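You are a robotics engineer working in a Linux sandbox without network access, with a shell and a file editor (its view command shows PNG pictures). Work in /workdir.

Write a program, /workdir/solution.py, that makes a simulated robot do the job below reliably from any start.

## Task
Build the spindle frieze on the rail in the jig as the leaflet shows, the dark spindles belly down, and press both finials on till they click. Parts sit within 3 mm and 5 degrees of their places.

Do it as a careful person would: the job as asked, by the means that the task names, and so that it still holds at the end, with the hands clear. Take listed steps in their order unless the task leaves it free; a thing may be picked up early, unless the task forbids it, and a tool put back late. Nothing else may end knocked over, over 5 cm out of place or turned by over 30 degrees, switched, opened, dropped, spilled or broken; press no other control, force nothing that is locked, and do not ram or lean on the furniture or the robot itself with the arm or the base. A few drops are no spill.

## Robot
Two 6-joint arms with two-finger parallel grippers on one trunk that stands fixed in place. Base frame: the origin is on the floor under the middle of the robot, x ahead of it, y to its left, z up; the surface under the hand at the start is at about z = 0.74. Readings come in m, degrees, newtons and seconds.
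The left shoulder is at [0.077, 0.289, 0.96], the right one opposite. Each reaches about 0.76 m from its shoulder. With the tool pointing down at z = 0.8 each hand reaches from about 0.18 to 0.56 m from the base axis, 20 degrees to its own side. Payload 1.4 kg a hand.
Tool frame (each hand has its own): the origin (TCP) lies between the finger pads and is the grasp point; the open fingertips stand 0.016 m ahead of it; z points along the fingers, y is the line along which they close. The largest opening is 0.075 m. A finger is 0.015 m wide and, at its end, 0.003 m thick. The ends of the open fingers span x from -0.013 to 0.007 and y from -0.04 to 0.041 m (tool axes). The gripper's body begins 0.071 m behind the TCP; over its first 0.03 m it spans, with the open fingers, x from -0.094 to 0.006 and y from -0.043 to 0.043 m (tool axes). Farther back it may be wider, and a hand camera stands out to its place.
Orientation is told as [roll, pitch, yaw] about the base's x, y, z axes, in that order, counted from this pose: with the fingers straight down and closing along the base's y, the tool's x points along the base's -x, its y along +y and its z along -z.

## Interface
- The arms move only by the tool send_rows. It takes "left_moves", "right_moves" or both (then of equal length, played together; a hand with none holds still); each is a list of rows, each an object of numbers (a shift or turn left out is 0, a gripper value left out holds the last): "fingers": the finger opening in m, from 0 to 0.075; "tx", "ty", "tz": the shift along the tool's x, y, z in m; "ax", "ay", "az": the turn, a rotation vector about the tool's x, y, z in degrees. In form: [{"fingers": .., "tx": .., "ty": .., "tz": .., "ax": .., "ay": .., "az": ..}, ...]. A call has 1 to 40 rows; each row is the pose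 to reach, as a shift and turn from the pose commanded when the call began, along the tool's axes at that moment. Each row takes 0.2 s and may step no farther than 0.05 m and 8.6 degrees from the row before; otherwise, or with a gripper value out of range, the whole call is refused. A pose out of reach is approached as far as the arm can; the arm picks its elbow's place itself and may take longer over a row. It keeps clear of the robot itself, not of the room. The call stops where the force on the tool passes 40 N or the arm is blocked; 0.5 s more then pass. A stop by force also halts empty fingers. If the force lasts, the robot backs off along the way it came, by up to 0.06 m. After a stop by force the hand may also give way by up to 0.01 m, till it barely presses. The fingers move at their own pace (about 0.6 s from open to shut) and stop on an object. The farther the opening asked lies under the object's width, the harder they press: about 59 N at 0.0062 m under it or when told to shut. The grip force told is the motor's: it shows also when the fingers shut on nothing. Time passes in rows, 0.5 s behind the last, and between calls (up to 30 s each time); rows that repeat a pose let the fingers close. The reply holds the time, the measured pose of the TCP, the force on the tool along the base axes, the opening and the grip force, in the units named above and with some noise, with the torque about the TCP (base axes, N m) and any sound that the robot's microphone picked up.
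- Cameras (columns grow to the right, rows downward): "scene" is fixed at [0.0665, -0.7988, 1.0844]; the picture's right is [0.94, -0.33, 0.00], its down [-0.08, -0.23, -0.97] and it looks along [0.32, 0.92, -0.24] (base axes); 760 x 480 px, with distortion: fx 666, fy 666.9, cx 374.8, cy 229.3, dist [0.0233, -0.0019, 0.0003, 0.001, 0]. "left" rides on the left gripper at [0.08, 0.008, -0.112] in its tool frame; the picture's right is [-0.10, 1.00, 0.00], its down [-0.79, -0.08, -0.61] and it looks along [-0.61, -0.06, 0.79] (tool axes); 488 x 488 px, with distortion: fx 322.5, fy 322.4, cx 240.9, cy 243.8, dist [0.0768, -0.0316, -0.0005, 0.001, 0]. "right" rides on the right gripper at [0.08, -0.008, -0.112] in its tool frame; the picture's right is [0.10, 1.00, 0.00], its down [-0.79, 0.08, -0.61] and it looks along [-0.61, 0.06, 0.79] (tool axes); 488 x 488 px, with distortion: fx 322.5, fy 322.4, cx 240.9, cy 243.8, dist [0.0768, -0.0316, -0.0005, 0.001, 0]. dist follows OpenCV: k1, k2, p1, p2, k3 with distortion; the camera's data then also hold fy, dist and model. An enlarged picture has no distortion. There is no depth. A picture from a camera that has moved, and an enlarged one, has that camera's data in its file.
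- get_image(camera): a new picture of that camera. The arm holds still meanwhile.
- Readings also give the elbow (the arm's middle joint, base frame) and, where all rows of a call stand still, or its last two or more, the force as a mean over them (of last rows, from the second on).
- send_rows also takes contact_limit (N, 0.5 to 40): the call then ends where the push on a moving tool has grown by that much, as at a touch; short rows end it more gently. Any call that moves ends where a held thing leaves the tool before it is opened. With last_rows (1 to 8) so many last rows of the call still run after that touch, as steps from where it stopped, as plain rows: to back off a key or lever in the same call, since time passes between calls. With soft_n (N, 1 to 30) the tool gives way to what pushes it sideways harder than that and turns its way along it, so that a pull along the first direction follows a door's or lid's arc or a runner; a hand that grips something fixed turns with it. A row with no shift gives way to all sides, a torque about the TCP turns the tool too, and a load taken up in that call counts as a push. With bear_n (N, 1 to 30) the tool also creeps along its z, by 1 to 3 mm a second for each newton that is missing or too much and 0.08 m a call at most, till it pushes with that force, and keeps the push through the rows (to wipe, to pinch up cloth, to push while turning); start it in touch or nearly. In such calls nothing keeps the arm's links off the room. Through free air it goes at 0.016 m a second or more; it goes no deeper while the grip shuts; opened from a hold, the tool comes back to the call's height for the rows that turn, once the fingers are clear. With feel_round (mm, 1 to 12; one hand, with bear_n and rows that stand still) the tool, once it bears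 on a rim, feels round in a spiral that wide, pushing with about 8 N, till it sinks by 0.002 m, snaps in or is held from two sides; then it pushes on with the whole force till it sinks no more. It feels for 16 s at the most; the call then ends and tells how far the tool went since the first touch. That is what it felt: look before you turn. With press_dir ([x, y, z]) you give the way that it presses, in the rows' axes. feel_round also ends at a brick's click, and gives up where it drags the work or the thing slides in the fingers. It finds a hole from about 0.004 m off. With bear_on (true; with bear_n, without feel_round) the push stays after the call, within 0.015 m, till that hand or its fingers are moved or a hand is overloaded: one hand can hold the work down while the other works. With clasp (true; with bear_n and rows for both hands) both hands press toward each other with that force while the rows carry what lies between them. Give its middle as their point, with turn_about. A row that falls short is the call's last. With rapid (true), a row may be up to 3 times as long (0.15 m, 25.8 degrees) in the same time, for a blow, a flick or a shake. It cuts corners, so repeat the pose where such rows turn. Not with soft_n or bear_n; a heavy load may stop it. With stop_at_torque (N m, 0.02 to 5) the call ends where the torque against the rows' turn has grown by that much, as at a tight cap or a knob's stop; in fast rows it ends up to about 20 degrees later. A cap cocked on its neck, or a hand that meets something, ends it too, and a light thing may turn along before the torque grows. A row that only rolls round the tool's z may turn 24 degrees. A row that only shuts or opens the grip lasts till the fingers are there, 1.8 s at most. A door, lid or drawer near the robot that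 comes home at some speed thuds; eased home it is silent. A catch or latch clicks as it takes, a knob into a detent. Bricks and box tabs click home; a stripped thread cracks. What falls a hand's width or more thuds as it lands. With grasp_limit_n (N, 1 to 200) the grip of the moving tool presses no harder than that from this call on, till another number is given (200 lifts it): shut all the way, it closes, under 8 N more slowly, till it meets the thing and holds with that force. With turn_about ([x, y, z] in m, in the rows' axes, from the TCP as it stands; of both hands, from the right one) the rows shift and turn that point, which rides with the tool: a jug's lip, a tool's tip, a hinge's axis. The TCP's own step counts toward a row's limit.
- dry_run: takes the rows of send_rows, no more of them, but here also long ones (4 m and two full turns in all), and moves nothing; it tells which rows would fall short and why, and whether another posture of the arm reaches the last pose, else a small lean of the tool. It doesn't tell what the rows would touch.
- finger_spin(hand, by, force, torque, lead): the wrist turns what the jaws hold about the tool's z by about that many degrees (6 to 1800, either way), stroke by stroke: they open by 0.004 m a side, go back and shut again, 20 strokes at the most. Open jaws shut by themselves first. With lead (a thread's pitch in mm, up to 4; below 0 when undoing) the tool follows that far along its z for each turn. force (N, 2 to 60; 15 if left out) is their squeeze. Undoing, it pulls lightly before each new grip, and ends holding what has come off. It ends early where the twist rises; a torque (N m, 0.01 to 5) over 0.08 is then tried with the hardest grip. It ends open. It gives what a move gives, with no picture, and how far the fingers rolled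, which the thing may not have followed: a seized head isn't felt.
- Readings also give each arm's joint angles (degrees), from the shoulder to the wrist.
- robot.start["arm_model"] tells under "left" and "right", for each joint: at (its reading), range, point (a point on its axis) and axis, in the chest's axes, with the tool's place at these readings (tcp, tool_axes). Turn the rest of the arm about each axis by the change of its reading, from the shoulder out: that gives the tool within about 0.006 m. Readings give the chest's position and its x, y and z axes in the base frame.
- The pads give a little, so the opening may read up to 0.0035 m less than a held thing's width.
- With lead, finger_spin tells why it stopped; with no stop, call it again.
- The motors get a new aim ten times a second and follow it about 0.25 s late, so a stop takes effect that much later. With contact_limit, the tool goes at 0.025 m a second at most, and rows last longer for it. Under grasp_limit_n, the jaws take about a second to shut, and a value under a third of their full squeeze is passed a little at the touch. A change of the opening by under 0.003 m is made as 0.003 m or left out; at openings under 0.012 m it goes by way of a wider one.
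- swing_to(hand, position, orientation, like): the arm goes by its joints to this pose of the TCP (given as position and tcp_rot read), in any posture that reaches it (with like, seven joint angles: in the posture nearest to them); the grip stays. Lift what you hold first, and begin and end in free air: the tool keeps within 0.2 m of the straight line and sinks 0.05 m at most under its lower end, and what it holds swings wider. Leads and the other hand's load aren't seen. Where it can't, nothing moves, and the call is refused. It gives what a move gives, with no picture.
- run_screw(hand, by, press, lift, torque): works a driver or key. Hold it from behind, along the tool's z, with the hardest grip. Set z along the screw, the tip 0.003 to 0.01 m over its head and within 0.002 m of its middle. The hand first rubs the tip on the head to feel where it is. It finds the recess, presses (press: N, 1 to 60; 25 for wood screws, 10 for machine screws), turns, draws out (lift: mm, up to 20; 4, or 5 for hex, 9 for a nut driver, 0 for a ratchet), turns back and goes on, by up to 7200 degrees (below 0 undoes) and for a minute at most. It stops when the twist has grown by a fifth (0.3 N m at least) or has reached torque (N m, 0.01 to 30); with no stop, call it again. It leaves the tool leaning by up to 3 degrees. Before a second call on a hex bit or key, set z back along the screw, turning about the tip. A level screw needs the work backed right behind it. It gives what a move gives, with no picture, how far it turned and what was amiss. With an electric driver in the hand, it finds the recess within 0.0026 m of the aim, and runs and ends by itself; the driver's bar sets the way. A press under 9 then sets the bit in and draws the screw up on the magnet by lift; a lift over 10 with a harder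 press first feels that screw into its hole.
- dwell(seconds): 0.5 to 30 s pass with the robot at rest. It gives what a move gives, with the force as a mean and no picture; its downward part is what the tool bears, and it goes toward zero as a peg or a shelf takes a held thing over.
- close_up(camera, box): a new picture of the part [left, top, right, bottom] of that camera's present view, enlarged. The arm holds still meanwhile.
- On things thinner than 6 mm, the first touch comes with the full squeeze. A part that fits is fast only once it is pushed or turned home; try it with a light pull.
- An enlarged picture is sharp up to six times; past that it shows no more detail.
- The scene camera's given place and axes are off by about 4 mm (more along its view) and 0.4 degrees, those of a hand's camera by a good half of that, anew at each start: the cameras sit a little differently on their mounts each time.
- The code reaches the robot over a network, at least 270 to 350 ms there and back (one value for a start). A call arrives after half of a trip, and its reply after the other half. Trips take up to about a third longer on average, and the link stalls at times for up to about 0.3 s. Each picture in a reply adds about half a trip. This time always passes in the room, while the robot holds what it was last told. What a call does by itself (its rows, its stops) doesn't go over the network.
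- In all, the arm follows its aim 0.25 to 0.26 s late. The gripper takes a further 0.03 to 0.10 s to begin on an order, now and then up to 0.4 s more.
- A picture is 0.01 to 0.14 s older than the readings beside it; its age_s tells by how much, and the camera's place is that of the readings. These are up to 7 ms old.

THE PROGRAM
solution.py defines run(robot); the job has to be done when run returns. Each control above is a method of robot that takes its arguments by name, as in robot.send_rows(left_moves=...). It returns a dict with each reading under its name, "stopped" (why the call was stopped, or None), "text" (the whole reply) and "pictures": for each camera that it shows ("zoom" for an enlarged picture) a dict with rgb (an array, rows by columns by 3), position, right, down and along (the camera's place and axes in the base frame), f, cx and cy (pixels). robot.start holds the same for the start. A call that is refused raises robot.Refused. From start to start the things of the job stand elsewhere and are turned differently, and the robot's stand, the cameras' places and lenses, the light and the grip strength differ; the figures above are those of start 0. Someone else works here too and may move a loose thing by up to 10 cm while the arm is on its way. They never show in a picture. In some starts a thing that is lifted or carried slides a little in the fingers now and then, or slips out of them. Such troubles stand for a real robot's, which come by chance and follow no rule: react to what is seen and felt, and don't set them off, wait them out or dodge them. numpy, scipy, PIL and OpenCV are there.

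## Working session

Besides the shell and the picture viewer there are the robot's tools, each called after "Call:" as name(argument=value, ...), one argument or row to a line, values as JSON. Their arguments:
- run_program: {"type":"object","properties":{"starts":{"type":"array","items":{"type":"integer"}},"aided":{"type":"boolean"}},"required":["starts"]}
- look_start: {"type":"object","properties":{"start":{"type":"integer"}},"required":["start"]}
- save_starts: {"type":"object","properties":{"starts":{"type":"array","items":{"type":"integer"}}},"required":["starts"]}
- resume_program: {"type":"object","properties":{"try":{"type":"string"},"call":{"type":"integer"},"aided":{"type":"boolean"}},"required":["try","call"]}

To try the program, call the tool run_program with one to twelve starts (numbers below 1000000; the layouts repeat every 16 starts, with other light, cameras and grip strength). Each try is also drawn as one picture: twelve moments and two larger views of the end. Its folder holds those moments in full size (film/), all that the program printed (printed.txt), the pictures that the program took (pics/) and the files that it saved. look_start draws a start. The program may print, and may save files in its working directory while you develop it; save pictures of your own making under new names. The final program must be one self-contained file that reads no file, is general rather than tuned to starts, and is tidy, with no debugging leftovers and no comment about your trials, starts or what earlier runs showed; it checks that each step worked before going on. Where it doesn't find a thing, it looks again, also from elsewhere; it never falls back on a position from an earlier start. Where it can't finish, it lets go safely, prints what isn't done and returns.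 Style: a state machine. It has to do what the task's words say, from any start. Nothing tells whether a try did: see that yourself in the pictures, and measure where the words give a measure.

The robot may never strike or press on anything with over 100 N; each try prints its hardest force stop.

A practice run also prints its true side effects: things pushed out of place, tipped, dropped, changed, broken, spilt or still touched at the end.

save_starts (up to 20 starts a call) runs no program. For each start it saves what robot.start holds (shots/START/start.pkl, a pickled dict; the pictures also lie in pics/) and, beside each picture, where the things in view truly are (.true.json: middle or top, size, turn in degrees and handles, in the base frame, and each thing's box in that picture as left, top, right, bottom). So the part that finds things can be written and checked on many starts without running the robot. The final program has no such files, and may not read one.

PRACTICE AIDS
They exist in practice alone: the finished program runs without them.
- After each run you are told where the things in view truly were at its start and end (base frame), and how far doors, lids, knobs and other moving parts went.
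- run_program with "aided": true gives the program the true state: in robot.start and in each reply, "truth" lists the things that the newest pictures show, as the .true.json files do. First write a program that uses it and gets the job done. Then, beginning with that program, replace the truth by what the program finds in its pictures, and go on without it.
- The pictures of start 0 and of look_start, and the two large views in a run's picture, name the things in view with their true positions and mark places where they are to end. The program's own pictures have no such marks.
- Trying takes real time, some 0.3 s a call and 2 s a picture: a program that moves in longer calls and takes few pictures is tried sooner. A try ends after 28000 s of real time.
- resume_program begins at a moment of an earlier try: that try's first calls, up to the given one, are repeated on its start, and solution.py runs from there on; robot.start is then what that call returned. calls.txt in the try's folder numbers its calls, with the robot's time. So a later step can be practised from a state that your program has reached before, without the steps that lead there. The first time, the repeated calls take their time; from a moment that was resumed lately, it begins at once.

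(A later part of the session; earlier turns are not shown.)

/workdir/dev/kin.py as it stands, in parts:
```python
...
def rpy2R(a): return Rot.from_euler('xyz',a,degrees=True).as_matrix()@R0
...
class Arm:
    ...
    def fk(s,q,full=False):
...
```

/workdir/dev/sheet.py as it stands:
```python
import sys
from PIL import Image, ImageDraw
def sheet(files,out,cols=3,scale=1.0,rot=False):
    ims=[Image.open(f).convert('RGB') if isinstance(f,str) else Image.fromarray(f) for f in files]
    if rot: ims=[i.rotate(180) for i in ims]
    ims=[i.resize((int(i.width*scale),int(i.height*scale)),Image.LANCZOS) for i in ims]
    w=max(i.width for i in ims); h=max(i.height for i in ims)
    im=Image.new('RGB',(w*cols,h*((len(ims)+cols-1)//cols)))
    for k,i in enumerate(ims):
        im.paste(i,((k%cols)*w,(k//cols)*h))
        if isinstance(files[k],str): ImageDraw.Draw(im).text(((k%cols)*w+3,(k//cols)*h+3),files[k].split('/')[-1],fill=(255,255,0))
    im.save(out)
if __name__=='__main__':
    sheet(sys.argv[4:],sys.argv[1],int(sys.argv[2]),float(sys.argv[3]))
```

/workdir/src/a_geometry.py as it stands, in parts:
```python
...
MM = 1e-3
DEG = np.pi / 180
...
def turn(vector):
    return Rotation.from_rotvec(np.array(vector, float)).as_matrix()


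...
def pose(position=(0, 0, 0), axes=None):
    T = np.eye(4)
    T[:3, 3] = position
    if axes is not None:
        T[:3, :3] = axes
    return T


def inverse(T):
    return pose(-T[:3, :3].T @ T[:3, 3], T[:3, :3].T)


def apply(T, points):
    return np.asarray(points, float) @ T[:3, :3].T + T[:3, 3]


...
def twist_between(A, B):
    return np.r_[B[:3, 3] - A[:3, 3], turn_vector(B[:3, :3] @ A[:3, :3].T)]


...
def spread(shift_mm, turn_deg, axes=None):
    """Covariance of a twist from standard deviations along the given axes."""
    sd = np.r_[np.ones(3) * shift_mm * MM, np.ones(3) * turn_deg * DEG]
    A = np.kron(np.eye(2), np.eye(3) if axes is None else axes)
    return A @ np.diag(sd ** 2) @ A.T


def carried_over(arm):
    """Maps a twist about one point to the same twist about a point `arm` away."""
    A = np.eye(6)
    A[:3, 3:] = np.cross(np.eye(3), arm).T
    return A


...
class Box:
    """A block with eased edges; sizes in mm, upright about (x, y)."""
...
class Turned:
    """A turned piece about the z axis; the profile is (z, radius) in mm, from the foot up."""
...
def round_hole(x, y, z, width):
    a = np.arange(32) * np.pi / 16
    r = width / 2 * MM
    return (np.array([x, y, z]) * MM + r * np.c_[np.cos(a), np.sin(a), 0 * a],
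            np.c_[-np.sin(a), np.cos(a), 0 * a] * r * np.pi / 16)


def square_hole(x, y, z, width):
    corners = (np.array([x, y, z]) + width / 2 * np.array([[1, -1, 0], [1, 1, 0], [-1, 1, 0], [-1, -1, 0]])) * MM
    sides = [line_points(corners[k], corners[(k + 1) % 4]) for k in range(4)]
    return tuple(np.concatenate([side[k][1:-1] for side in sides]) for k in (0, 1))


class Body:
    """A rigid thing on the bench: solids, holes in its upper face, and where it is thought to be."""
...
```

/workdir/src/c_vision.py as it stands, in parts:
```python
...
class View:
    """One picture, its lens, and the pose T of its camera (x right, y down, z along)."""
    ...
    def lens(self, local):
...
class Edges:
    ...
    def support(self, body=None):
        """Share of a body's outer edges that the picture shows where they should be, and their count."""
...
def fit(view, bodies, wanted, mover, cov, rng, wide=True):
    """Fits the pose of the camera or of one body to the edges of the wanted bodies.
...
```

View /workdir/start0/pics/000_scene.png

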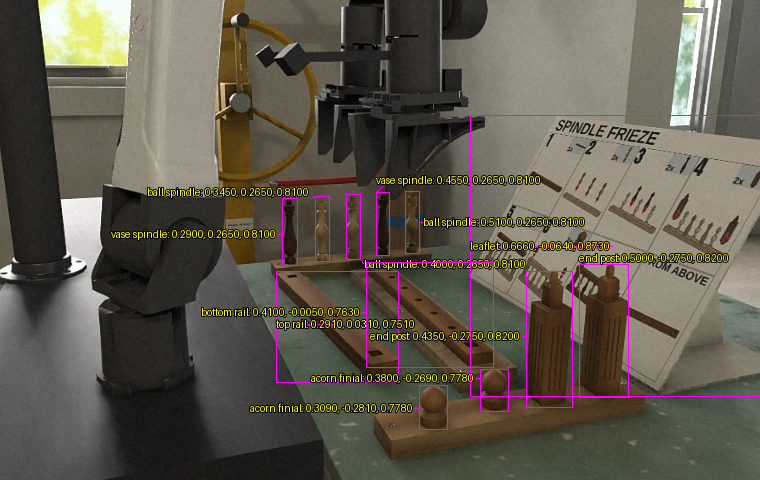

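```bash
cd /workdir; cat > src/b_bench.py <<'EOF'


# ---------------------------------------------------------------- the kit (sizes in mm)
# The bench frame lies on the table under the middle of the bottom rail, y along the rail.
# A spindle's or post's frame lies at its lower shoulder, a finial's and the top rail's underneath.

TABLE_HEIGHT = 0.74
RACK_TOP, RAIL_TOP, SHAFT, TOP_RAIL_HEIGHT = 20, 34, 100, 22
HOLES, MORTISE = (104, 52, 0, -52, -104), 156
RACK_Y = 270
SPINDLE_SLOTS, POST_SLOTS = (-120, -65, -10, 45, 100), (25, 90)

FOOT = [(-11, 2.8), (-7, 4.8), (0, 4.8), (0, 9.5), (8.6, 9.5)]
HEAD = [(91, 9.5), (100, 9.5), (100, 4.8), (107, 4.8), (111, 2.8)]
VASE = [(13, 6), (18, 9.4), (26, 11.8), (34, 11.8), (44, 9.7), (58, 7.2), (70, 5.7), (80.5, 5.2), (84, 8), (88, 6)]
BALL = [(12, 6), (15, 8), (18.7, 5.5), (37, 5.5), (40, 8.1), (44.2, 10.5), (50, 11.8), (55.8, 10.5), (60, 8.1),
        (63, 5.5), (81.7, 5.5), (85, 8), (88, 6)]
SHAPES = {
    "ball spindle": [Turned(FOOT + BALL + HEAD)],
    "vase spindle": [Turned(FOOT + VASE + HEAD)],
    "post": [Box(28.4, 28.4, 0, 99.6), Box(14.4, 14.4, 99.6, 119.5), Box(14.4, 14.4, -11, 0),
             Turned([(119.1, 4.6), (122, 5.3), (122, 4), (131.5, 4), (134, 2.7)])],
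    "finial": [Turned([(0, 13), (8.9, 13), (13.2, 8.3), (17.7, 11.9), (22.7, 12.8), (28.5, 11.2), (33.8, 6.1),
                       (36, 1.9)])],
    "top rail": [Box(36.7, 364.8, 13.8, 22.2), Box(32.7, 361.2, 0, 13.8)],
    "table": [Box(800, 2000, -30, 0, x=210, y=-660)],
    "jig": [Box(72.4, 400.5, 0, 20.2), Box(32.4, 360.2, 20.2, 34.1)],
    "racks": [Box(280.3, 48.5, 0, 20.2, x=-10, y=RACK_Y), Box(275.3, 48.5, 0, 20.2, x=-7.5, y=-RACK_Y)],
}
OPENINGS = {
    "jig": [round_hole(0, y, RAIL_TOP, 9.8) for y in HOLES]
           + [square_hole(0, y, RAIL_TOP, 14.5) for y in (MORTISE, -MORTISE)],
    "top rail": [square_hole(0, y, TOP_RAIL_HEIGHT, 14.5) for y in (MORTISE, -MORTISE)],
}


def make(name, T=None):
    return Body(name, SHAPES[name], OPENINGS.get(name, ()), T)


def place(x, y, z):
    return pose(np.array([x, y, z]) * MM)
EOF
cat > dev/bench1.py <<'EOF'
import sys,pickle,json,time,glob
sys.path.insert(0,'/workdir/dev')
for f in sorted(glob.glob('/workdir/src/[a-c]_*.py')): exec(compile(open(f).read(),f,'exec'))
from kin import rpy2R
import bench0
mask,draw=bench0.mask,bench0.draw
def scene(truth):
    c=[t for t in truth if t['name']=='bottom rail'][0]['centre']; B=pose([c[0],c[1],.74])
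    out=[make(n,B) for n in('table','jig','racks')]
    for t in truth:
        n=t['name']
        if 'size' not in t: continue
        c=t['centre']; R=turn([0,0,(t['yaw']+90)*DEG])
        if 'spindle' in n: out.append(make(n,pose([c[0],c[1],c[2]-.05])))
        if n=='end post': out.append(make('post',pose([c[0],c[1],c[2]-.06],R)))
        if n=='acorn finial': out.append(make('finial',pose([c[0],c[1],c[2]-.018])))
        if n=='top rail': out.append(make(n,pose([c[0],c[1],c[2]-.011],R)))
    return out,B
def load(run):
    L=pickle.load(open(f'/workdir/runs/{run}/log.pkl','rb')); out=[]; truth=L[0][2]['truth']
    for n,kw,r,c in L:
        if 'left_position' in r: last=r
        if n in('get_image','close_up') and kw['camera']!='scene':
            h=kw['camera']; v=View(list(r['pictures'].values())[0]); v.hand=h; v.zoom=n=='close_up'
            v.tool=pose(last[h+'_position'],rpy2R(last[h+'_tcp_rot'])); v.q=np.array(last[h+'_joint angles']); v.force=last[h+'_force']
            mask(v,v.tool,last[h+'_grip_width']); out.append(v)
    return out,truth,L[0][2]
EOF
cat > dev/t7.py <<'EOF'
from bench1 import *
np.set_printoptions(precision=2,suppress=True,linewidth=200)
rng=np.random.default_rng(0); out={}
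for run in('005_start0','005_start7'):
    V,truth,start=load(run); bodies,B=scene(truth); print(run)
    for i,v in enumerate(V):
        A=carried_over(v.T[:3,3]-v.tool[:3,3]); cov=A@spread(6,2.5)@A.T
        E,info=fit(v,bodies,bodies[1:],v,cov,rng)
        true=v.T@inverse(v.read)@v.tool
        e=twist_between(v.tool,true); P=np.linalg.inv(A)@np.linalg.inv(info+np.linalg.inv(cov))@np.linalg.inv(A).T
        sd=np.sqrt(np.diag(P))
        print(i,v.hand[0],'z' if v.zoom else ' ',v.tool[:3,3].round(3),v.q[[0,1,3,4,5,6]].round(0),e[:3]/MM,e[3:]/DEG,'sd',(sd[:3]/MM).max().round(2),(sd[3:]/DEG).max().round(2),np.round(E.support(),2))
        out[run,i]=dict(hand=v.hand,q=v.q,tool=v.tool,read=v.read,T=v.T,info=info,zoom=v.zoom,force=v.force)
    out[run]=start['arm_model'],start['chest position']
pickle.dump(out,open('dev/err.pkl','wb'))
EOF
python3 dev/t7.py
```

```text
005_start0
0 l   [0.35 0.05 0.99] [37. 35. 57. 88. 90. 37.] [ 4.14  3.28 -2.22] [1.15 1.25 1.06] sd 0.41 0.1 [  0.88 716.  ]
1 l   [0.37 0.2  0.99] [17. 21. 77. 82. 90. 17.] [ 1.77  0.81 -0.59] [0.35 1.51 1.13] sd 0.39 0.1 [  0.97 482.  ]
2 l   [0.41 0.27 0.96] [ 5. 22. 82. 71. 90.  5.] [ 0.29 -0.4  -0.51] [-0.29  1.55  0.99] sd 0.26 0.08 [  0.97 422.  ]
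3 l z [0.41 0.27 0.96] [ 5. 22. 82. 71. 90.  5.] [ 0.26 -0.42 -0.68] [-0.34  1.57  0.97] sd 0.13 0.03 [  0.97 578.  ]
4 l   [0.41 0.1  0.91] [30. 31. 80. 60. 95. 29.] [ 1.1   3.23 -2.31] [0.73 1.57 0.75] sd 0.23 0.09 [  0.97 538.  ]
5 l   [ 0.41 -0.01  0.91] [40. 47. 54. 72. 96. 39.] [ 2.5   4.15 -4.09] [1.23 1.5  0.7 ] sd 0.31 0.12 [  0.99 399.  ]
6 l   [ 0.41 -0.01  0.91] [40. 48. 52. 72. 96. 39.] [ 2.55  3.85 -3.67] [1.21 1.51 0.68] sd 0.31 0.12 [  1. 380.]
7 l   [ 0.41 -0.    0.91] [40. 47. 54. 72. 96. 39.] [ 4.07  5.62 -4.21] [1.28 1.57 0.95] sd 0.32 0.13 [  1. 392.]
8 l   [0.41 0.   0.91] [40. 46. 56. 71. 96. 39.] [ 2.23  4.15 -4.2 ] [1.25 1.54 0.7 ] sd 0.32 0.13 [  1. 394.]
9 l   [ 0.41 -0.    0.91] [40. 47. 54. 71. 96. 39.] [ 4.38  6.05 -3.66] [1.22 1.55 0.96] sd 0.32 0.13 [  0.99 383.  ]
10 l   [ 0.41 -0.01  0.92] [40. 47. 52. 73. 96. 39.] [ 3.93  5.44 -3.9 ] [1.22 1.52 0.94] sd 0.33 0.12 [  1. 382.]
11 l   [ 0.41 -0.01  0.91] [40. 47. 54. 72. 96. 39.] [ 3.79  5.81 -4.15] [1.24 1.57 0.94] sd 0.32 0.12 [  1. 390.]
12 l   [ 0.41 -0.01  0.91] [40. 47. 53. 72. 96. 42.] [ 3.17  4.94 -4.05] [1.23 1.54 0.8 ] sd 0.3 0.12 [  1. 420.]
13 l   [ 0.41 -0.    0.91] [40. 47. 53. 72. 96. 40.] [ 3.45  5.48 -3.84] [1.21 1.48 0.99] sd 0.32 0.12 [  1. 389.]
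14 l   [ 0.41 -0.    0.91] [41. 44. 59. 68. 98. 40.] [ 4.02  6.33 -4.55] [1.2  1.55 0.95] sd 0.32 0.13 [  1. 353.]
15 l   [ 0.41 -0.    0.91] [40. 47. 54. 71. 97. 40.] [ 2.7   4.23 -3.67] [1.24 1.45 0.68] sd 0.32 0.12 [  1. 387.]
16 l   [ 0.37 -0.01  0.91] [ 46.  31.  80.  55. 104.  44.] [ 2.13  5.78 -5.04] [1.36 1.34 0.58] sd 0.28 0.11 [  1. 427.]
17 l   [ 0.37 -0.07  0.92] [ 52.  32.  79.  41. 101.  20.] [ 2.82  7.67 -7.08] [1.84 1.27 0.78] sd 0.35 0.1 [  0.97 356.  ]
18 l   [ 0.33 -0.12  0.9 ] [ 66.  39.  75.  43. 130.  58.] [ 5.47  7.99 -8.84] [1.99 0.56 0.27] sd 0.26 0.1 [  0.94 422.  ]
19 l   [0.41 0.01 0.93] [ 38.  36.  69.  63.  74. -50.] [-1.82  6.38 -4.86] [1.49 1.41 0.9 ] sd 0.4 0.14 [  0.96 412.  ]
20 l   [0.37 0.04 0.93] [ 34.  17.  99.  43.  62. -51.] [-2.14  5.72 -6.11] [1.39 1.81 0.66] sd 0.36 0.1 [  0.93 377.  ]
21 l   [0.38 0.1  0.93] [ 32.  16.  98.  47.  85. -12.] [-1.13  3.31 -4.1 ] [0.95 1.78 0.63] sd 0.42 0.13 [  0.97 389.  ]
22 l   [0.38 0.14 0.94] [ 28.  16.  95.  63. 109.  72.] [ 1.85  3.13 -3.  ] [0.61 1.18 0.68] sd 0.27 0.08 [  0.96 585.  ]
23 l   [0.38 0.19 0.95] [ 16.  14.  95.  71. 100.  90.] [ 2.27  3.43 -1.84] [0.28 1.13 0.94] sd 0.28 0.09 [  0.95 503.  ]
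24 l z [0.38 0.19 0.95] [ 16.  14.  95.  71. 100.  90.] [ 2.32  3.49 -1.88] [0.21 1.12 0.95] sd 0.15 0.05 [  0.94 734.  ]
25 l   [0.31 0.15 0.96] [ 34.  -3. 112.  54. 101.  32.] [ 1.1   3.99 -3.87] [0.8  1.37 0.92] sd 0.29 0.07 [  0.97 583.  ]
26 l   [0.29 0.04 0.9 ] [43. 24. 93. 62. 90. 43.] [ 4.73  3.98 -2.87] [1.8  1.24 1.45] sd 0.35 0.09 [  0.89 614.  ]
27 r   [ 0.35 -0.06  0.99] [36. 34. 59. 88. 90. 36.] [0.36 4.52 1.55] [ 0.18 -1.74  3.2 ] sd 0.46 0.12 [  0.94 651.  ]
28 r   [ 0.37 -0.2   0.99] [15. 22. 76. 82. 90. 15.] [1.37 1.26 1.51] [ 0.08 -1.74  3.07] sd 0.69 0.17 [  0.9 495. ]
29 r   [ 0.41 -0.28  0.96] [ 4. 23. 81. 71. 90.  4.] [-0.11  1.21  2.76] [-0.49 -1.76  3.06] sd 0.41 0.12 [  0.95 401.  ]
30 r z [ 0.41 -0.28  0.96] [ 4. 23. 81. 71. 90.  4.] [-0.34  1.24  2.64] [-0.56 -1.77  3.03] sd 0.21 0.06 [  0.88 537.  ]
31 r   [ 0.41 -0.1   0.91] [28. 30. 82. 60. 95. 28.] [-0.08  2.88  2.72] [-0.56 -1.63  3.  ] sd 0.26 0.11 [  0.99 429.  ]
32 r   [ 0.41 -0.01  0.91] [39. 45. 57. 70. 96. 38.] [-0.72  3.97  1.68] [-0.4  -1.63  3.12] sd 0.28 0.11 [  1. 377.]
33 r   [ 0.41 -0.    0.91] [39. 46. 54. 71. 96. 38.] [-1.03  4.53  1.73] [-0.42 -1.61  3.16] sd 0.27 0.11 [  1. 363.]
34 r   [ 0.41 -0.01  0.91] [39. 45. 57. 70. 96. 38.] [0.41 2.95 1.  ] [-0.45 -1.52  2.93] sd 0.27 0.11 [  1. 377.]
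35 r   [0.41 0.   0.91] [40. 46. 55. 71. 96. 39.] [0.74 2.58 1.59] [-0.42 -1.63  2.9 ] sd 0.27 0.11 [  1. 371.]
36 r   [ 0.41 -0.    0.91] [39. 45. 57. 70. 96. 39.] [-0.89  4.4   1.09] [-0.45 -1.57  3.17] sd 0.27 0.11 [  0.99 386.  ]
37 r   [ 0.41 -0.    0.91] [39. 45. 56. 71. 96. 39.] [-1.02  4.3   1.21] [-0.45 -1.53  3.15] sd 0.29 0.11 [  1. 388.]
38 r   [ 0.41 -0.    0.91] [39. 45. 57. 70. 96. 39.] [-0.72  4.19  1.11] [-0.46 -1.56  3.08] sd 0.27 0.11 [  1. 383.]
39 r   [ 0.41 -0.01  0.91] [39. 45. 57. 70. 96. 36.] [-0.48  4.27  1.77] [-0.44 -1.67  3.09] sd 0.28 0.11 [  0.99 386.  ]
40 r   [ 0.41 -0.01  0.91] [39. 45. 57. 70. 96. 38.] [-1.18  4.36  1.37] [-0.44 -1.54  3.19] sd 0.27 0.11 [  0.99 385.  ]
41 r   [ 0.41 -0.01  0.91] [40. 42. 62. 66. 98. 39.] [0.19 2.52 1.66] [-0.59 -1.54  2.85] sd 0.27 0.11 [  1. 353.]
42 r   [ 0.41 -0.    0.91] [39. 44. 58. 70. 96. 39.] [-0.87  4.3   1.66] [-0.49 -1.64  3.15] sd 0.28 0.11 [  0.99 376.  ]
43 r   [ 0.37 -0.01  0.91] [ 45.  30.  83.  54. 104.  43.] [-2.13  4.39  2.09] [-0.9  -1.52  3.02] sd 0.27 0.11 [  0.99 406.  ]
44 r   [0.37 0.07 0.92] [ 52.  30.  82.  40. 101.  19.] [-0.87  2.65  2.02] [-1.1  -2.27  2.52] sd 0.33 0.08 [  0.94 423.  ]
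45 r   [0.33 0.12 0.9 ] [ 66.  37.  79.  41. 130.  58.] [-3.64  3.44  0.23] [-2.   -1.55  2.28] sd 0.27 0.09 [  0.97 488.  ]
46 r   [ 0.41 -0.03  0.93] [ 36.  34.  71.  63.  74. -52.] [0.27 4.44 1.03] [ 0.26 -2.56  2.94] sd 0.36 0.11 [  0.99 478.  ]
47 r   [ 0.37 -0.05  0.93] [ 32.  16. 100.  44.  61. -52.] [-0.3  3.5  1.5] [ 0.1  -3.33  2.63] sd 0.3 0.08 [  0.93 502.  ]
48 r   [ 0.38 -0.11  0.93] [ 31.  14. 100.  46.  85. -14.] [-0.72  3.79  2.52] [-0.5  -2.39  3.07] sd 0.44 0.15 [  0.96 353.  ]
49 r   [ 0.38 -0.15  0.94] [ 27.  14.  96.  62. 109.  70.] [-2.39  4.38  2.59] [-0.97 -1.13  2.96] sd 0.35 0.11 [  0.97 447.  ]
50 r   [ 0.38 -0.2   0.95] [ 14.  14.  95.  71. 100.  89.] [-2.14  4.    2.2 ] [-0.78 -1.39  3.14] sd 0.38 0.12 [  0.92 398.  ]
51 r z [ 0.38 -0.2   0.95] [ 14.  14.  95.  71. 100.  89.] [-2.38  3.61  2.5 ] [-0.62 -1.34  3.14] sd 0.19 0.06 [  0.93 643.  ]
52 r   [ 0.31 -0.15  0.96] [ 32.  -4. 113.  54. 100.  31.] [-0.51  2.37  3.58] [-0.82 -1.57  2.76] sd 0.47 0.14 [  0.91 524.  ]
53 r   [ 0.29 -0.06  0.9 ] [42. 23. 95. 62. 90. 41.] [2.   3.24 1.52] [-0.04 -1.63  3.26] sd 0.38 0.14 [  0.95 454.  ]
005_start7
0 l   [0.35 0.1  0.99] [31. 28. 68. 84. 90. 31.] [-0.48  0.05  0.61] [ 0.08 -0.05  3.15] sd 0.39 0.1 [  0.97 739.  ]
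1 l   [0.37 0.25 0.99] [ 9. 19. 80. 81. 90.  9.] [-0.49 -0.09  2.16] [-0.35 -0.1   3.12] sd 0.37 0.09 [  0.98 554.  ]
2 l   [0.41 0.32 0.96] [-2. 22. 82. 71. 90. -2.] [-0.62  0.18  2.57] [-0.81 -0.12  3.06] sd 0.26 0.08 [  0.97 416.  ]
3 l z [0.41 0.32 0.96] [-2. 22. 82. 71. 90. -2.] [-0.67  0.14  2.31] [-0.85 -0.12  3.03] sd 0.13 0.03 [  0.98 577.  ]
4 l   [0.41 0.14 0.91] [23. 26. 88. 57. 94. 23.] [-1.22 -0.22  1.28] [-0.59  0.28  2.77] sd 0.22 0.09 [  0.98 534.  ]
5 l   [0.41 0.04 0.91] [35. 38. 68. 65. 95. 34.] [-1.26  0.65 -0.17] [-0.38  0.4   2.72] sd 0.29 0.11 [  1. 422.]
6 l   [0.41 0.04 0.91] [34. 39. 67. 66. 95. 34.] [-1.78  0.12 -0.29] [-0.37  0.34  2.69] sd 0.29 0.11 [  0.99 389.  ]
7 l   [0.41 0.04 0.91] [35. 38. 68. 65. 95. 34.] [-0.39  1.72 -0.87] [-0.33  0.45  2.96] sd 0.3 0.11 [  1. 429.]
8 l   [0.41 0.05 0.91] [34. 38. 69. 65. 95. 34.] [-1.9  -0.07 -0.77] [-0.33  0.42  2.66] sd 0.3 0.11 [  0.99 431.  ]
9 l   [0.41 0.04 0.91] [35. 38. 68. 65. 95. 34.] [-0.21  2.01 -0.27] [-0.36  0.38  2.96] sd 0.3 0.11 [  1. 422.]
10 l   [0.41 0.04 0.92] [35. 38. 67. 66. 95. 34.] [-0.45  1.46 -0.39] [-0.36  0.37  2.88] sd 0.3 0.11 [  1. 421.]
11 l   [0.41 0.04 0.91] [35. 38. 68. 65. 95. 34.] [-0.83  1.13 -0.37] [-0.33  0.41  2.87] sd 0.3 0.11 [  1. 426.]
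12 l   [0.41 0.04 0.91] [35. 38. 68. 66. 96. 37.] [-0.51  1.22 -0.46] [-0.31  0.33  2.85] sd 0.3 0.11 [  1. 428.]
13 l   [0.41 0.05 0.91] [35. 38. 69. 65. 96. 35.] [-0.37  1.85 -0.69] [-0.32  0.41  2.98] sd 0.3 0.11 [  0.99 417.  ]
14 l   [0.41 0.05 0.91] [36. 36. 73. 61. 97. 35.] [-0.65  1.85 -0.62] [-0.46  0.38  2.88] sd 0.3 0.12 [  0.99 371.  ]
15 l   [0.41 0.04 0.91] [35. 38. 69. 65. 96. 35.] [-1.41  0.32 -0.37] [-0.34  0.33  2.68] sd 0.3 0.11 [  1. 420.]
16 l   [0.37 0.05 0.91] [ 41.  23.  92.  49. 103.  39.] [-2.25  0.84 -0.45] [-0.71  0.34  2.53] sd 0.27 0.11 [  0.99 424.  ]
17 l   [ 0.37 -0.02  0.92] [48. 23. 92. 36. 99. 16.] [-2.88  2.91 -1.79] [-0.55  0.88  2.45] sd 0.33 0.09 [  1. 352.]
18 l   [ 0.33 -0.07  0.9 ] [ 64.  28.  93.  35. 129.  55.] [-2.48  1.56 -4.58] [-1.16 -0.01  1.65] sd 0.27 0.1 [  0.98 399.  ]
19 l   [0.41 0.07 0.93] [ 32.  29.  79.  62.  73. -56.] [-3.51  3.09  0.4 ] [0.43 1.19 2.74] sd 0.43 0.14 [  0.97 396.  ]
20 l   [0.37 0.09 0.93] [ 27.  13. 103.  46.  59. -58.] [-3.6   3.74  0.83] [0.37 1.85 2.32] sd 0.35 0.1 [  0.95 397.  ]
21 l   [0.38 0.14 0.93] [ 25.  11. 104.  46.  83. -19.] [-3.19  0.96  2.  ] [-0.53  1.02  2.63] sd 0.44 0.15 [  1. 359.]
22 l   [0.38 0.2  0.94] [ 20.  10. 101.  59. 108.  64.] [-0.05 -0.47  1.46] [-0.94 -0.67  2.66] sd 0.27 0.08 [  0.96 563.  ]
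23 l   [0.38 0.24 0.95] [  7.  12.  98.  70. 100.  82.] [1.16 1.12 2.38] [-0.55 -0.71  2.96] sd 0.29 0.08 [  0.94 462.  ]
24 l z [0.38 0.24 0.95] [  7.  12.  98.  70. 100.  82.] [1.27 1.06 2.34] [-0.59 -0.71  2.97] sd 0.15 0.04 [  0.98 723.  ]
25 l   [0.31 0.2  0.96] [ 24.  -8. 117.  53.  98.  23.] [-2.21  0.21  1.49] [-1.09  0.03  2.77] sd 0.26 0.06 [  0.96 645.  ]
26 l   [0.29 0.1  0.9 ] [ 37.  17. 103.  59.  90.  36.] [-0.97  0.14  0.44] [ 0.25 -0.29  3.12] sd 0.3 0.11 [  0.98 459.  ]
27 r   [ 0.34 -0.04  0.99] [38. 34. 57. 88. 90. 38.] [-2.1  -1.54  0.91] [-0.69 -0.25 -1.69] sd 0.45 0.12 [  0.99 687.  ]
28 r   [ 0.36 -0.19  0.99] [17. 20. 78. 81. 90. 17.] [-0.87 -1.85  1.64] [-0.6   0.11 -1.97] sd 0.67 0.17 [  0.97 479.  ]
29 r   [ 0.4  -0.26  0.96] [ 6. 21. 84. 70. 90.  6.] [-2.23 -0.86  2.2 ] [-0.36  0.19 -2.04] sd 0.4 0.11 [  0.95 323.  ]
30 r z [ 0.4  -0.26  0.96] [ 6. 21. 84. 70. 90.  6.] [-2.51 -1.11  2.04] [-0.36  0.19 -2.03] sd 0.21 0.06 [  0.94 356.  ]
31 r   [ 0.4  -0.09  0.91] [30. 30. 82. 60. 95. 30.] [-2.78 -1.25  0.83] [-0.58  0.02 -1.91] sd 0.23 0.09 [  0.99 488.  ]
32 r   [0.4  0.01 0.91] [41. 45. 57. 70. 96. 40.] [-2.48 -1.05 -0.53] [-0.8  -0.02 -1.91] sd 0.28 0.11 [  0.99 432.  ]
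33 r   [0.41 0.01 0.91] [40. 46. 54. 71. 96. 40.] [-2.76 -0.33 -0.73] [-0.81  0.   -1.82] sd 0.28 0.11 [  0.99 423.  ]
34 r   [0.4  0.01 0.91] [41. 46. 56. 71. 96. 40.] [-1.31 -2.27 -1.13] [-0.88  0.03 -2.07] sd 0.27 0.1 [  1. 437.]
35 r   [0.4  0.01 0.91] [41. 46. 54. 71. 96. 40.] [-1.05 -2.36 -0.66] [-0.83  0.   -2.11] sd 0.28 0.11 [  0.99 424.  ]
36 r   [0.4  0.01 0.91] [41. 46. 56. 71. 96. 40.] [-2.58 -0.69 -1.33] [-0.87  0.03 -1.88] sd 0.27 0.11 [  0.99 434.  ]
37 r   [0.4  0.01 0.91] [41. 46. 55. 72. 96. 40.] [-2.57 -0.57 -0.82] [-0.83 -0.01 -1.87] sd 0.29 0.11 [  0.99 436.  ]
38 r   [0.4  0.01 0.91] [41. 46. 56. 71. 96. 40.] [-2.   -1.42 -0.92] [-0.84  0.02 -1.97] sd 0.29 0.11 [  0.99 431.  ]
39 r   [0.4  0.01 0.91] [41. 46. 56. 70. 96. 37.] [-2.15 -1.44 -0.9 ] [-0.86 -0.03 -1.94] sd 0.29 0.11 [  1. 407.]
40 r   [0.4  0.01 0.91] [41. 46. 56. 70. 96. 40.] [-2.5  -0.8  -1.16] [-0.83 -0.02 -1.88] sd 0.28 0.11 [  0.99 430.  ]
41 r   [0.4  0.01 0.91] [41. 42. 61. 66. 98. 40.] [-1.57 -2.41 -1.16] [-0.76 -0.   -2.07] sd 0.27 0.11 [  1. 413.]
42 r   [0.4  0.01 0.91] [41. 46. 56. 71. 96. 40.] [-2.83 -0.43 -0.69] [-0.87 -0.04 -1.83] sd 0.28 0.11 [  1. 431.]
43 r   [0.36 0.01 0.91] [ 47.  30.  82.  54. 104.  45.] [-2.93 -1.48 -1.09] [-0.49 -0.15 -1.8 ] sd 0.27 0.11 [  0.98 441.  ]
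44 r   [0.36 0.08 0.92] [ 53.  31.  80.  40. 102.  21.] [-2.32 -4.88 -3.33] [-0.45  0.06 -1.86] sd 0.32 0.09 [  0.93 471.  ]
45 r   [0.32 0.13 0.9 ] [ 68.  39.  75.  44. 131.  59.] [-2.74 -2.23 -4.65] [ 0.05 -0.52 -1.29] sd 0.31 0.1 [  0.97 448.  ]
46 r   [ 0.4  -0.01  0.93] [ 38.  34.  71.  62.  74. -50.] [ 0.23 -5.11 -1.22] [-1.11  0.51 -1.79] sd 0.38 0.12 [  0.98 471.  ]
47 r   [ 0.36 -0.03  0.93] [ 34.  16. 100.  42.  62. -50.] [-0.1  -5.16 -1.63] [-1.15  0.97 -1.58] sd 0.4 0.11 [  0.98 490.  ]
48 r   [ 0.37 -0.09  0.93] [ 33.  15. 100.  46.  86. -11.] [-2.71 -3.27  0.42] [-0.55  0.41 -1.73] sd 0.39 0.12 [  0.99 431.  ]
49 r   [ 0.37 -0.14  0.94] [ 29.  15.  96.  63. 109.  73.] [-2.08  1.8   0.75] [-0.26 -0.55 -1.71] sd 0.29 0.09 [  0.98 446.  ]
50 r   [ 0.37 -0.19  0.95] [ 17.  13.  97.  71. 100.  91.] [0.13 1.6  1.43] [-0.52 -0.45 -1.87] sd 0.32 0.1 [  0.93 378.  ]
51 r z [ 0.37 -0.19  0.95] [ 17.  13.  97.  71. 100.  91.] [0.02 1.74 1.13] [-0.57 -0.45 -1.87] sd 0.19 0.06 [  0.97 566.  ]
52 r   [ 0.3  -0.14  0.96] [ 34.  -4. 112.  55. 101.  33.] [-2.28 -1.31  1.07] [-0.19 -0.11 -1.89] sd 0.52 0.14 [  1. 460.]
53 r   [ 0.28 -0.04  0.9 ] [44. 24. 95. 62. 90. 43.] [-1.05 -3.64  0.08] [-0.83 -0.62 -1.76] sd 0.3 0.12 [  0.99 537.  ]
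```

```bash
cd /workdir; cat > dev/t8.py <<'EOF'
from bench1 import *
from kin import Arm
np.set_printoptions(precision=2,suppress=True,linewidth=200)
D=pickle.load(open('dev/err.pkl','rb'))
for run in('005_start0','005_start7'):
  L=pickle.load(open(f'runs/{run}/log.pkl','rb'))
  for h in('left','right'):
    arm=Arm(L[0][2],h); rows=[]
    # direction of each joint's last motion
    dirs=[];q0=None;d=np.zeros(6)
    for n,kw,r,c in L:
        if 'left_position' in r:
            q=np.array(r[h+'_joint angles'])[[0,1,3,4,5,6]]
            if q0 is not None: d=np.clip(d+(q-q0)/0.15,-1,1)
            q0=q
        if n in('get_image','close_up') and kw['camera']!='scene': dirs.append(d.copy())
    for i in range(54):
        d=D[run,i]
        if d['hand']!=h or d['zoom']: continue
        q=np.radians(d['q'][[0,1,3,4,5,6]]); p,R,J,A,P=arm.fk(q,True)
        C=carried_over(d['read'][:3,3]-p); Jc=C@J
        M=np.kron(np.eye(2),d['read'][:3,:3])
        base=carried_over(d['read'][:3,3]-P[0])
        # gravity lever about each joint of a mass at the wrist/hand and at the elbow
        lever=np.einsum('ij,ij->i',A,np.cross((p-0.1*R[:,2])-P,[0,0,-1]))
        e=twist_between(d['read'],d['T'])
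        rows.append((dict(joint=Jc,mount=M,base=base,sag=Jc[:,1:5]*lever[1:5],lash=Jc*dirs[i],gain=Jc*(q-np.radians([30,30,80,60,90,30]))),e,np.linalg.inv(d['info'])+spread(.2,.04),np.linalg.inv(C),i))
    SD=dict(joint=np.ones(6)*1.5*DEG,mount=np.r_[[2.5*MM]*3,[.3*DEG]*3],base=np.r_[[3*MM]*3,[.3*DEG]*3],sag=np.ones(4)*3*DEG,lash=np.ones(6)*.3*DEG,gain=np.ones(6)*.01)
    for keys in(['joint','mount'],['joint','mount','lash'],['joint','mount','lash','sag'],['joint','mount','lash','sag','base'],['joint','mount','lash','sag','base','gain']):
        sd=np.concatenate([SD[k] for k in keys]); H=np.diag(1/sd**2); g=0
        for F,e,cov,Ci,i in rows:
            X=np.hstack([F[k] for k in keys]); W=np.linalg.inv(cov); H=H+X.T@W@X; g=g+X.T@W@e
        x=np.linalg.solve(H,g); res=np.array([Ci@(e-np.hstack([F[k] for k in keys])@x) for F,e,cov,Ci,i in rows])
        print(run,h,keys,'rms',res[:,:3].std(0)/MM,res[:,3:].std(0)/DEG)
        if len(keys)>=4:
            o=0
            for k in keys:
                n=len(SD[k]); v=x[o:o+n]; s=np.sqrt(np.diag(np.linalg.inv(H)))[o:o+n]; o+=n
                u=np.r_[[MM]*3,[DEG]*3] if k in('mount','base') else (.01 if k=='gain' else DEG)
                if len(keys)==5 or k=='gain': print('    ',k,v/u,'+-',s/u)
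EOF
python3 dev/t8.py
```

```text
005_start0 left ['joint', 'mount'] rms [0.73 1.6  1.1 ] [0.21 0.21 0.21]
005_start0 left ['joint', 'mount', 'lash'] rms [0.6  1.17 1.05] [0.19 0.22 0.23]
005_start0 left ['joint', 'mount', 'lash', 'sag'] rms [0.56 0.97 0.78] [0.19 0.23 0.23]
005_start0 left ['joint', 'mount', 'lash', 'sag', 'base'] rms [0.55 0.6  0.31] [0.09 0.11 0.15]
     joint [-0.25  0.21  0.58  1.39 -0.48  0.72] +- [0.3  0.19 0.24 0.15 0.05 0.29]
     mount [-1.49  2.9  -0.92  0.14 -0.09 -0.05] +- [0.64 0.47 0.31 0.04 0.18 0.23]
     lash [-0.08 -0.02  0.01 -0.02 -0.06 -0.05] +- [0.01 0.01 0.01 0.01 0.01 0.01]
     sag [ 1.22 -0.34  3.59  0.47] +- [0.25 0.81 1.12 1.41]
     base [ 7.98  1.39 -4.33  0.19 -1.06  0.01] +- [0.36 0.26 0.96 0.06 0.07 0.29]
005_start0 left ['joint', 'mount', 'lash', 'sag', 'base', 'gain'] rms [0.51 0.58 0.29] [0.09 0.09 0.13]
     gain [ 0.59  0.41 -0.53 -1.11 -0.07 -0.05] +- [0.08 0.37 0.11 0.25 0.23 0.05]
005_start0 right ['joint', 'mount'] rms [1.3  0.8  0.68] [0.23 0.22 0.11]
005_start0 right ['joint', 'mount', 'lash'] rms [1.19 0.77 0.64] [0.23 0.21 0.1 ]
005_start0 right ['joint', 'mount', 'lash', 'sag'] rms [0.98 0.78 0.48] [0.16 0.2  0.11]
005_start0 right ['joint', 'mount', 'lash', 'sag', 'base'] rms [0.52 0.57 0.39] [0.11 0.1  0.09]
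     joint [ 0.05  0.22 -0.22 -1.34  0.31 -2.95] +- [0.3  0.21 0.24 0.15 0.05 0.29]
     mount [ 0.53  2.2  -1.88 -0.09  0.1  -0.12] +- [0.64 0.47 0.31 0.04 0.18 0.23]
     lash [-0.08 -0.02  0.02  0.01 -0.05 -0.04] +- [0.01 0.01 0.01 0.01 0.01 0.01]
     sag [1.16 1.68 1.44 1.46] +- [0.25 0.82 1.16 1.43]
     base [-4.46  2.7  -1.68  0.03 -1.    0.  ] +- [0.36 0.28 0.98 0.07 0.07 0.29]
005_start0 right ['joint', 'mount', 'lash', 'sag', 'base', 'gain'] rms [0.54 0.56 0.35] [0.09 0.1  0.07]
     gain [ 0.42  0.26 -0.15 -0.85  0.12  0.1 ] +- [0.08 0.37 0.12 0.26 0.23 0.05]
005_start7 left ['joint', 'mount'] rms [0.92 0.83 0.86] [0.26 0.28 0.13]
005_start7 left ['joint', 'mount', 'lash'] rms [0.88 0.74 0.85] [0.25 0.27 0.13]
005_start7 left ['joint', 'mount', 'lash', 'sag'] rms [0.64 0.53 0.71] [0.17 0.16 0.14]
005_start7 left ['joint', 'mount', 'lash', 'sag', 'base'] rms [0.39 0.47 0.26] [0.04 0.11 0.11]
     joint [-0.16  0.44 -0.    0.09 -0.58  2.72] +- [0.3  0.17 0.22 0.17 0.04 0.29]
     mount [ 0.06  2.51 -2.26  0.15 -0.03 -0.18] +- [0.64 0.46 0.3  0.04 0.18 0.23]
     lash [-0.07 -0.02  0.01 -0.   -0.04 -0.04] +- [0.01 0.01 0.01 0.02 0.01 0.01]
     sag [ 1.67 -0.59  2.9   1.08] +- [0.25 0.8  1.18 1.4 ]
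     base [-0.41  3.02 -2.11  0.18 -1.07  0.01] +- [0.32 0.25 0.96 0.05 0.06 0.29]
005_start7 left ['joint', 'mount', 'lash', 'sag', 'base', 'gain'] rms [0.36 0.47 0.26] [0.05 0.1  0.08]
     gain [ 0.56  0.91 -0.11 -0.55 -0.29 -0.1 ] +- [0.08 0.4  0.11 0.26 0.23 0.05]
005_start7 right ['joint', 'mount'] rms [0.69 0.97 0.57] [0.21 0.18 0.12]
005_start7 right ['joint', 'mount', 'lash'] rms [0.62 0.69 0.61] [0.21 0.17 0.14]
005_start7 right ['joint', 'mount', 'lash', 'sag'] rms [0.5  0.69 0.53] [0.14 0.14 0.14]
005_start7 right ['joint', 'mount', 'lash', 'sag', 'base'] rms [0.44 0.61 0.26] [0.1  0.1  0.11]
     joint [0.12 0.57 0.2  0.11 0.36 1.92] +- [0.3  0.21 0.24 0.15 0.05 0.29]
     mount [-0.62  0.18 -4.06  0.23 -0.09  0.03] +- [0.64 0.46 0.31 0.04 0.18 0.23]
     lash [-0.06 -0.03 -0.02 -0.01 -0.02 -0.03] +- [0.01 0.01 0.01 0.01 0.01 0.01]
     sag [ 1.27 -0.96  3.91  2.92] +- [0.26 0.8  1.11 1.39]
     base [ 1.48 -0.98 -0.65  0.01 -0.95  0.  ] +- [0.38 0.29 0.97 0.07 0.07 0.29]
005_start7 right ['joint', 'mount', 'lash', 'sag', 'base', 'gain'] rms [0.45 0.59 0.26] [0.09 0.08 0.09]
     gain [ 0.54  0.04 -0.26 -0.5   0.18  0.06] +- [0.08 0.38 0.12 0.25 0.24 0.05]
```

```bash
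cd /workdir; cat > dev/t9.py <<'EOF'
from bench1 import *
from sheet import sheet
V,truth,start=load('005_start0')
sheet([np.clip(V[i].rgb*1.3,0,255).astype(np.uint8) for i in(0,1,4,17,25,28)],'pics/a.png',3)
for s in range(16):
    t=json.load(open(glob.glob(f'shots/{s}/pics/*scene.true.json')[0])); t=t if isinstance(t,list) else t.get('things',t)
    T={}
    for f in glob.glob(f'shots/{s}/pics/*.true.json'):
        t=json.load(open(f)); t=t if isinstance(t,list) else t['things']
        for x in t: T[x['name'],tuple(x.get('centre',x.get('top',[])))]=x
    c=[x for x in T.values() if x['name']=='bottom rail']
    if not c: print(s,'none'); continue
    c=np.array(c[0]['centre']); c[2]=.74
    print(s,[(x['name'],np.round((np.array(x['centre'])-c)*1e3).astype(int).tolist(),x['size'],x['yaw'],x.get('tilt')) for x in T.values() if x['name'] in('leaflet',)], [(x['name'][0],x.get('tilt')) for x in sorted(T.values(),key=lambda x:x.get('centre',[0])[0]) if 'spindle' in x['name'] and 'size' in x])
EOF
python3 dev/t9.py
```

```text
0 [('leaflet', [256, -59, 133], [0.42, 0.193, 0.265], -88.0, 0)] [('v', 0), ('b', 0), ('b', 0), ('v', 0), ('b', 0)]
1 [] [('v', 0), ('b', 0), ('b', 0), ('v', 0), ('b', 0)]
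2 none
3 [] [('v', 0), ('b', 0), ('b', 0), ('v', 0), ('b', 0)]
4 [] [('v', 0), ('b', 0), ('b', 0), ('v', 0), ('b', 0)]
5 none
6 none
7 [] [('v', 0), ('b', 0), ('b', 0), ('v', 0), ('b', 0)]
8 [('leaflet', [193, 7, 133], [0.42, 0.193, 0.265], -94.0, 0)] [('v', 0), ('b', 0), ('b', 0), ('v', 0), ('b', 0)]
9 [('leaflet', [326, -106, 133], [0.42, 0.193, 0.265], -85.0, 0)] [('v', 0), ('b', 0), ('b', 0), ('v', 0), ('b', 0)]
10 [('leaflet', [188, 11, 133], [0.42, 0.193, 0.265], -84.0, 0)] [('v', 0), ('b', 0), ('b', 0), ('v', 0), ('b', 0)]
11 [] [('v', 0), ('b', 0), ('b', 0), ('v', 0), ('b', 0)]
12 [('leaflet', [281, 95, 133], [0.42, 0.193, 0.265], -94.0, 0)] [('v', 0), ('b', 0), ('b', 0), ('v', 0), ('b', 0)]
13 [] [('v', 0), ('b', 0), ('b', 0), ('v', 0), ('b', 0)]
14 none
15 [] [('v', 0), ('b', 0), ('b', 0), ('v', 0), ('b', 0)]
```

View /workdir/pics/a.png

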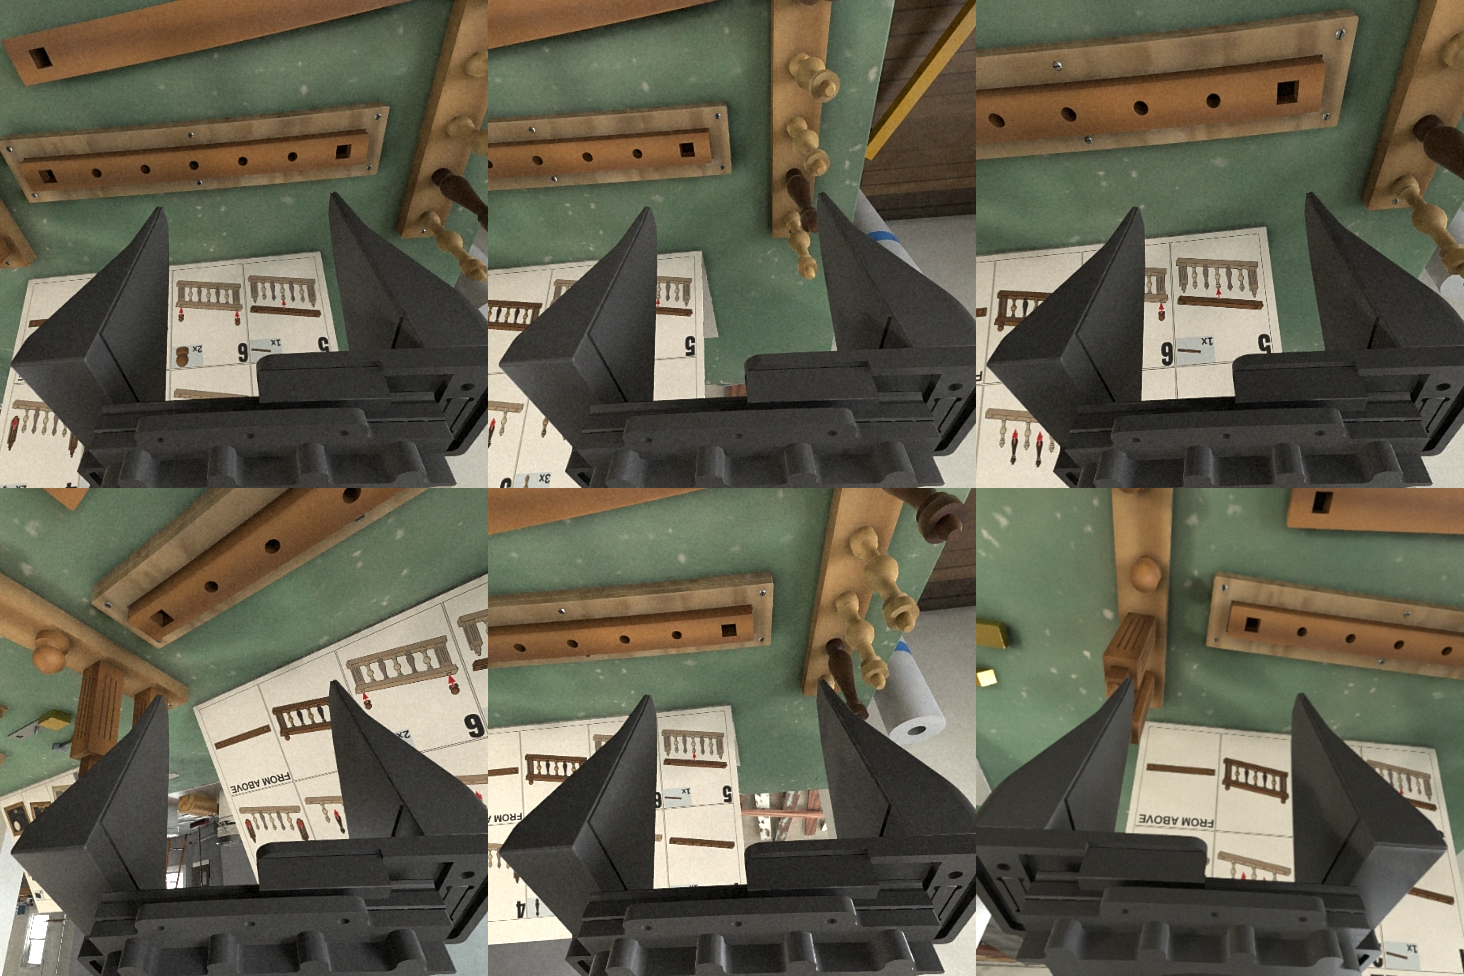

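```bash
cd /workdir; cat > dev/t10.py <<'EOF'
from bench1 import *
from sheet import sheet
ims=[]
for s in range(16):
    st=pickle.load(open(f'shots/{s}/start.pkl','rb'))
    for h in('left','right'):
        v=View(st['pictures'][h]); tool=pose(st[h+'_position'],rpy2R(st[h+'_tcp_rot'])); C=inverse(v.read)@tool
        if s<2: print(np.round(inverse(C),4), st[h+'_grip_width'])
        if s in(0,3,5,8) :
            im=cv2.resize(np.clip(v.rgb[170:300,100:400]*1.6,0,255).astype(np.uint8),None,fx=2.5,fy=2.5,interpolation=cv2.INTER_CUBIC)
            for sg in(-1,1):
                for x,y,z in[(7,0,17),(7,3,17),(-7,0,17),(-22,0,0),(-50,0,-25),(7,7.5,-8),(7,24,-48),(0,-37.5,0)]:
                    u=v.lens(apply(C,np.array([[x,sg*(37.5+y),z]])*MM))[0]; cv2.circle(im,tuple(np.round((u-[100,170]+.5)*2.5-.5).astype(int)),2,(255,0,0),-1)
            ims.append(im)
sheet(ims,'pics/a.png',2)
EOF
python3 dev/t10.py
```

```text
[[-0.0986 -0.7866 -0.6095  0.0797]
 [ 0.9951 -0.0788 -0.0594  0.0071]
 [-0.0013 -0.6124  0.7905 -0.1118]
 [ 0.      0.      0.      1.    ]] 0.0751
[[ 9.610e-02 -7.874e-01 -6.089e-01  7.920e-02]
 [ 9.954e-01  7.560e-02  5.940e-02 -8.300e-03]
 [-7.000e-04 -6.118e-01  7.910e-01 -1.111e-01]
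 [ 0.000e+00  0.000e+00  0.000e+00  1.000e+00]] 0.0751
[[-9.780e-02 -7.866e-01 -6.097e-01  7.970e-02]
 [ 9.952e-01 -7.700e-02 -6.020e-02  8.100e-03]
 [ 4.000e-04 -6.127e-01  7.904e-01 -1.124e-01]
 [ 0.000e+00  0.000e+00  0.000e+00  1.000e+00]] 0.075
[[ 9.750e-02 -7.869e-01 -6.093e-01  7.980e-02]
 [ 9.952e-01  7.720e-02  5.950e-02 -7.600e-03]
 [ 2.000e-04 -6.122e-01  7.907e-01 -1.112e-01]
 [ 0.000e+00  0.000e+00  0.000e+00  1.000e+00]] 0.075
```

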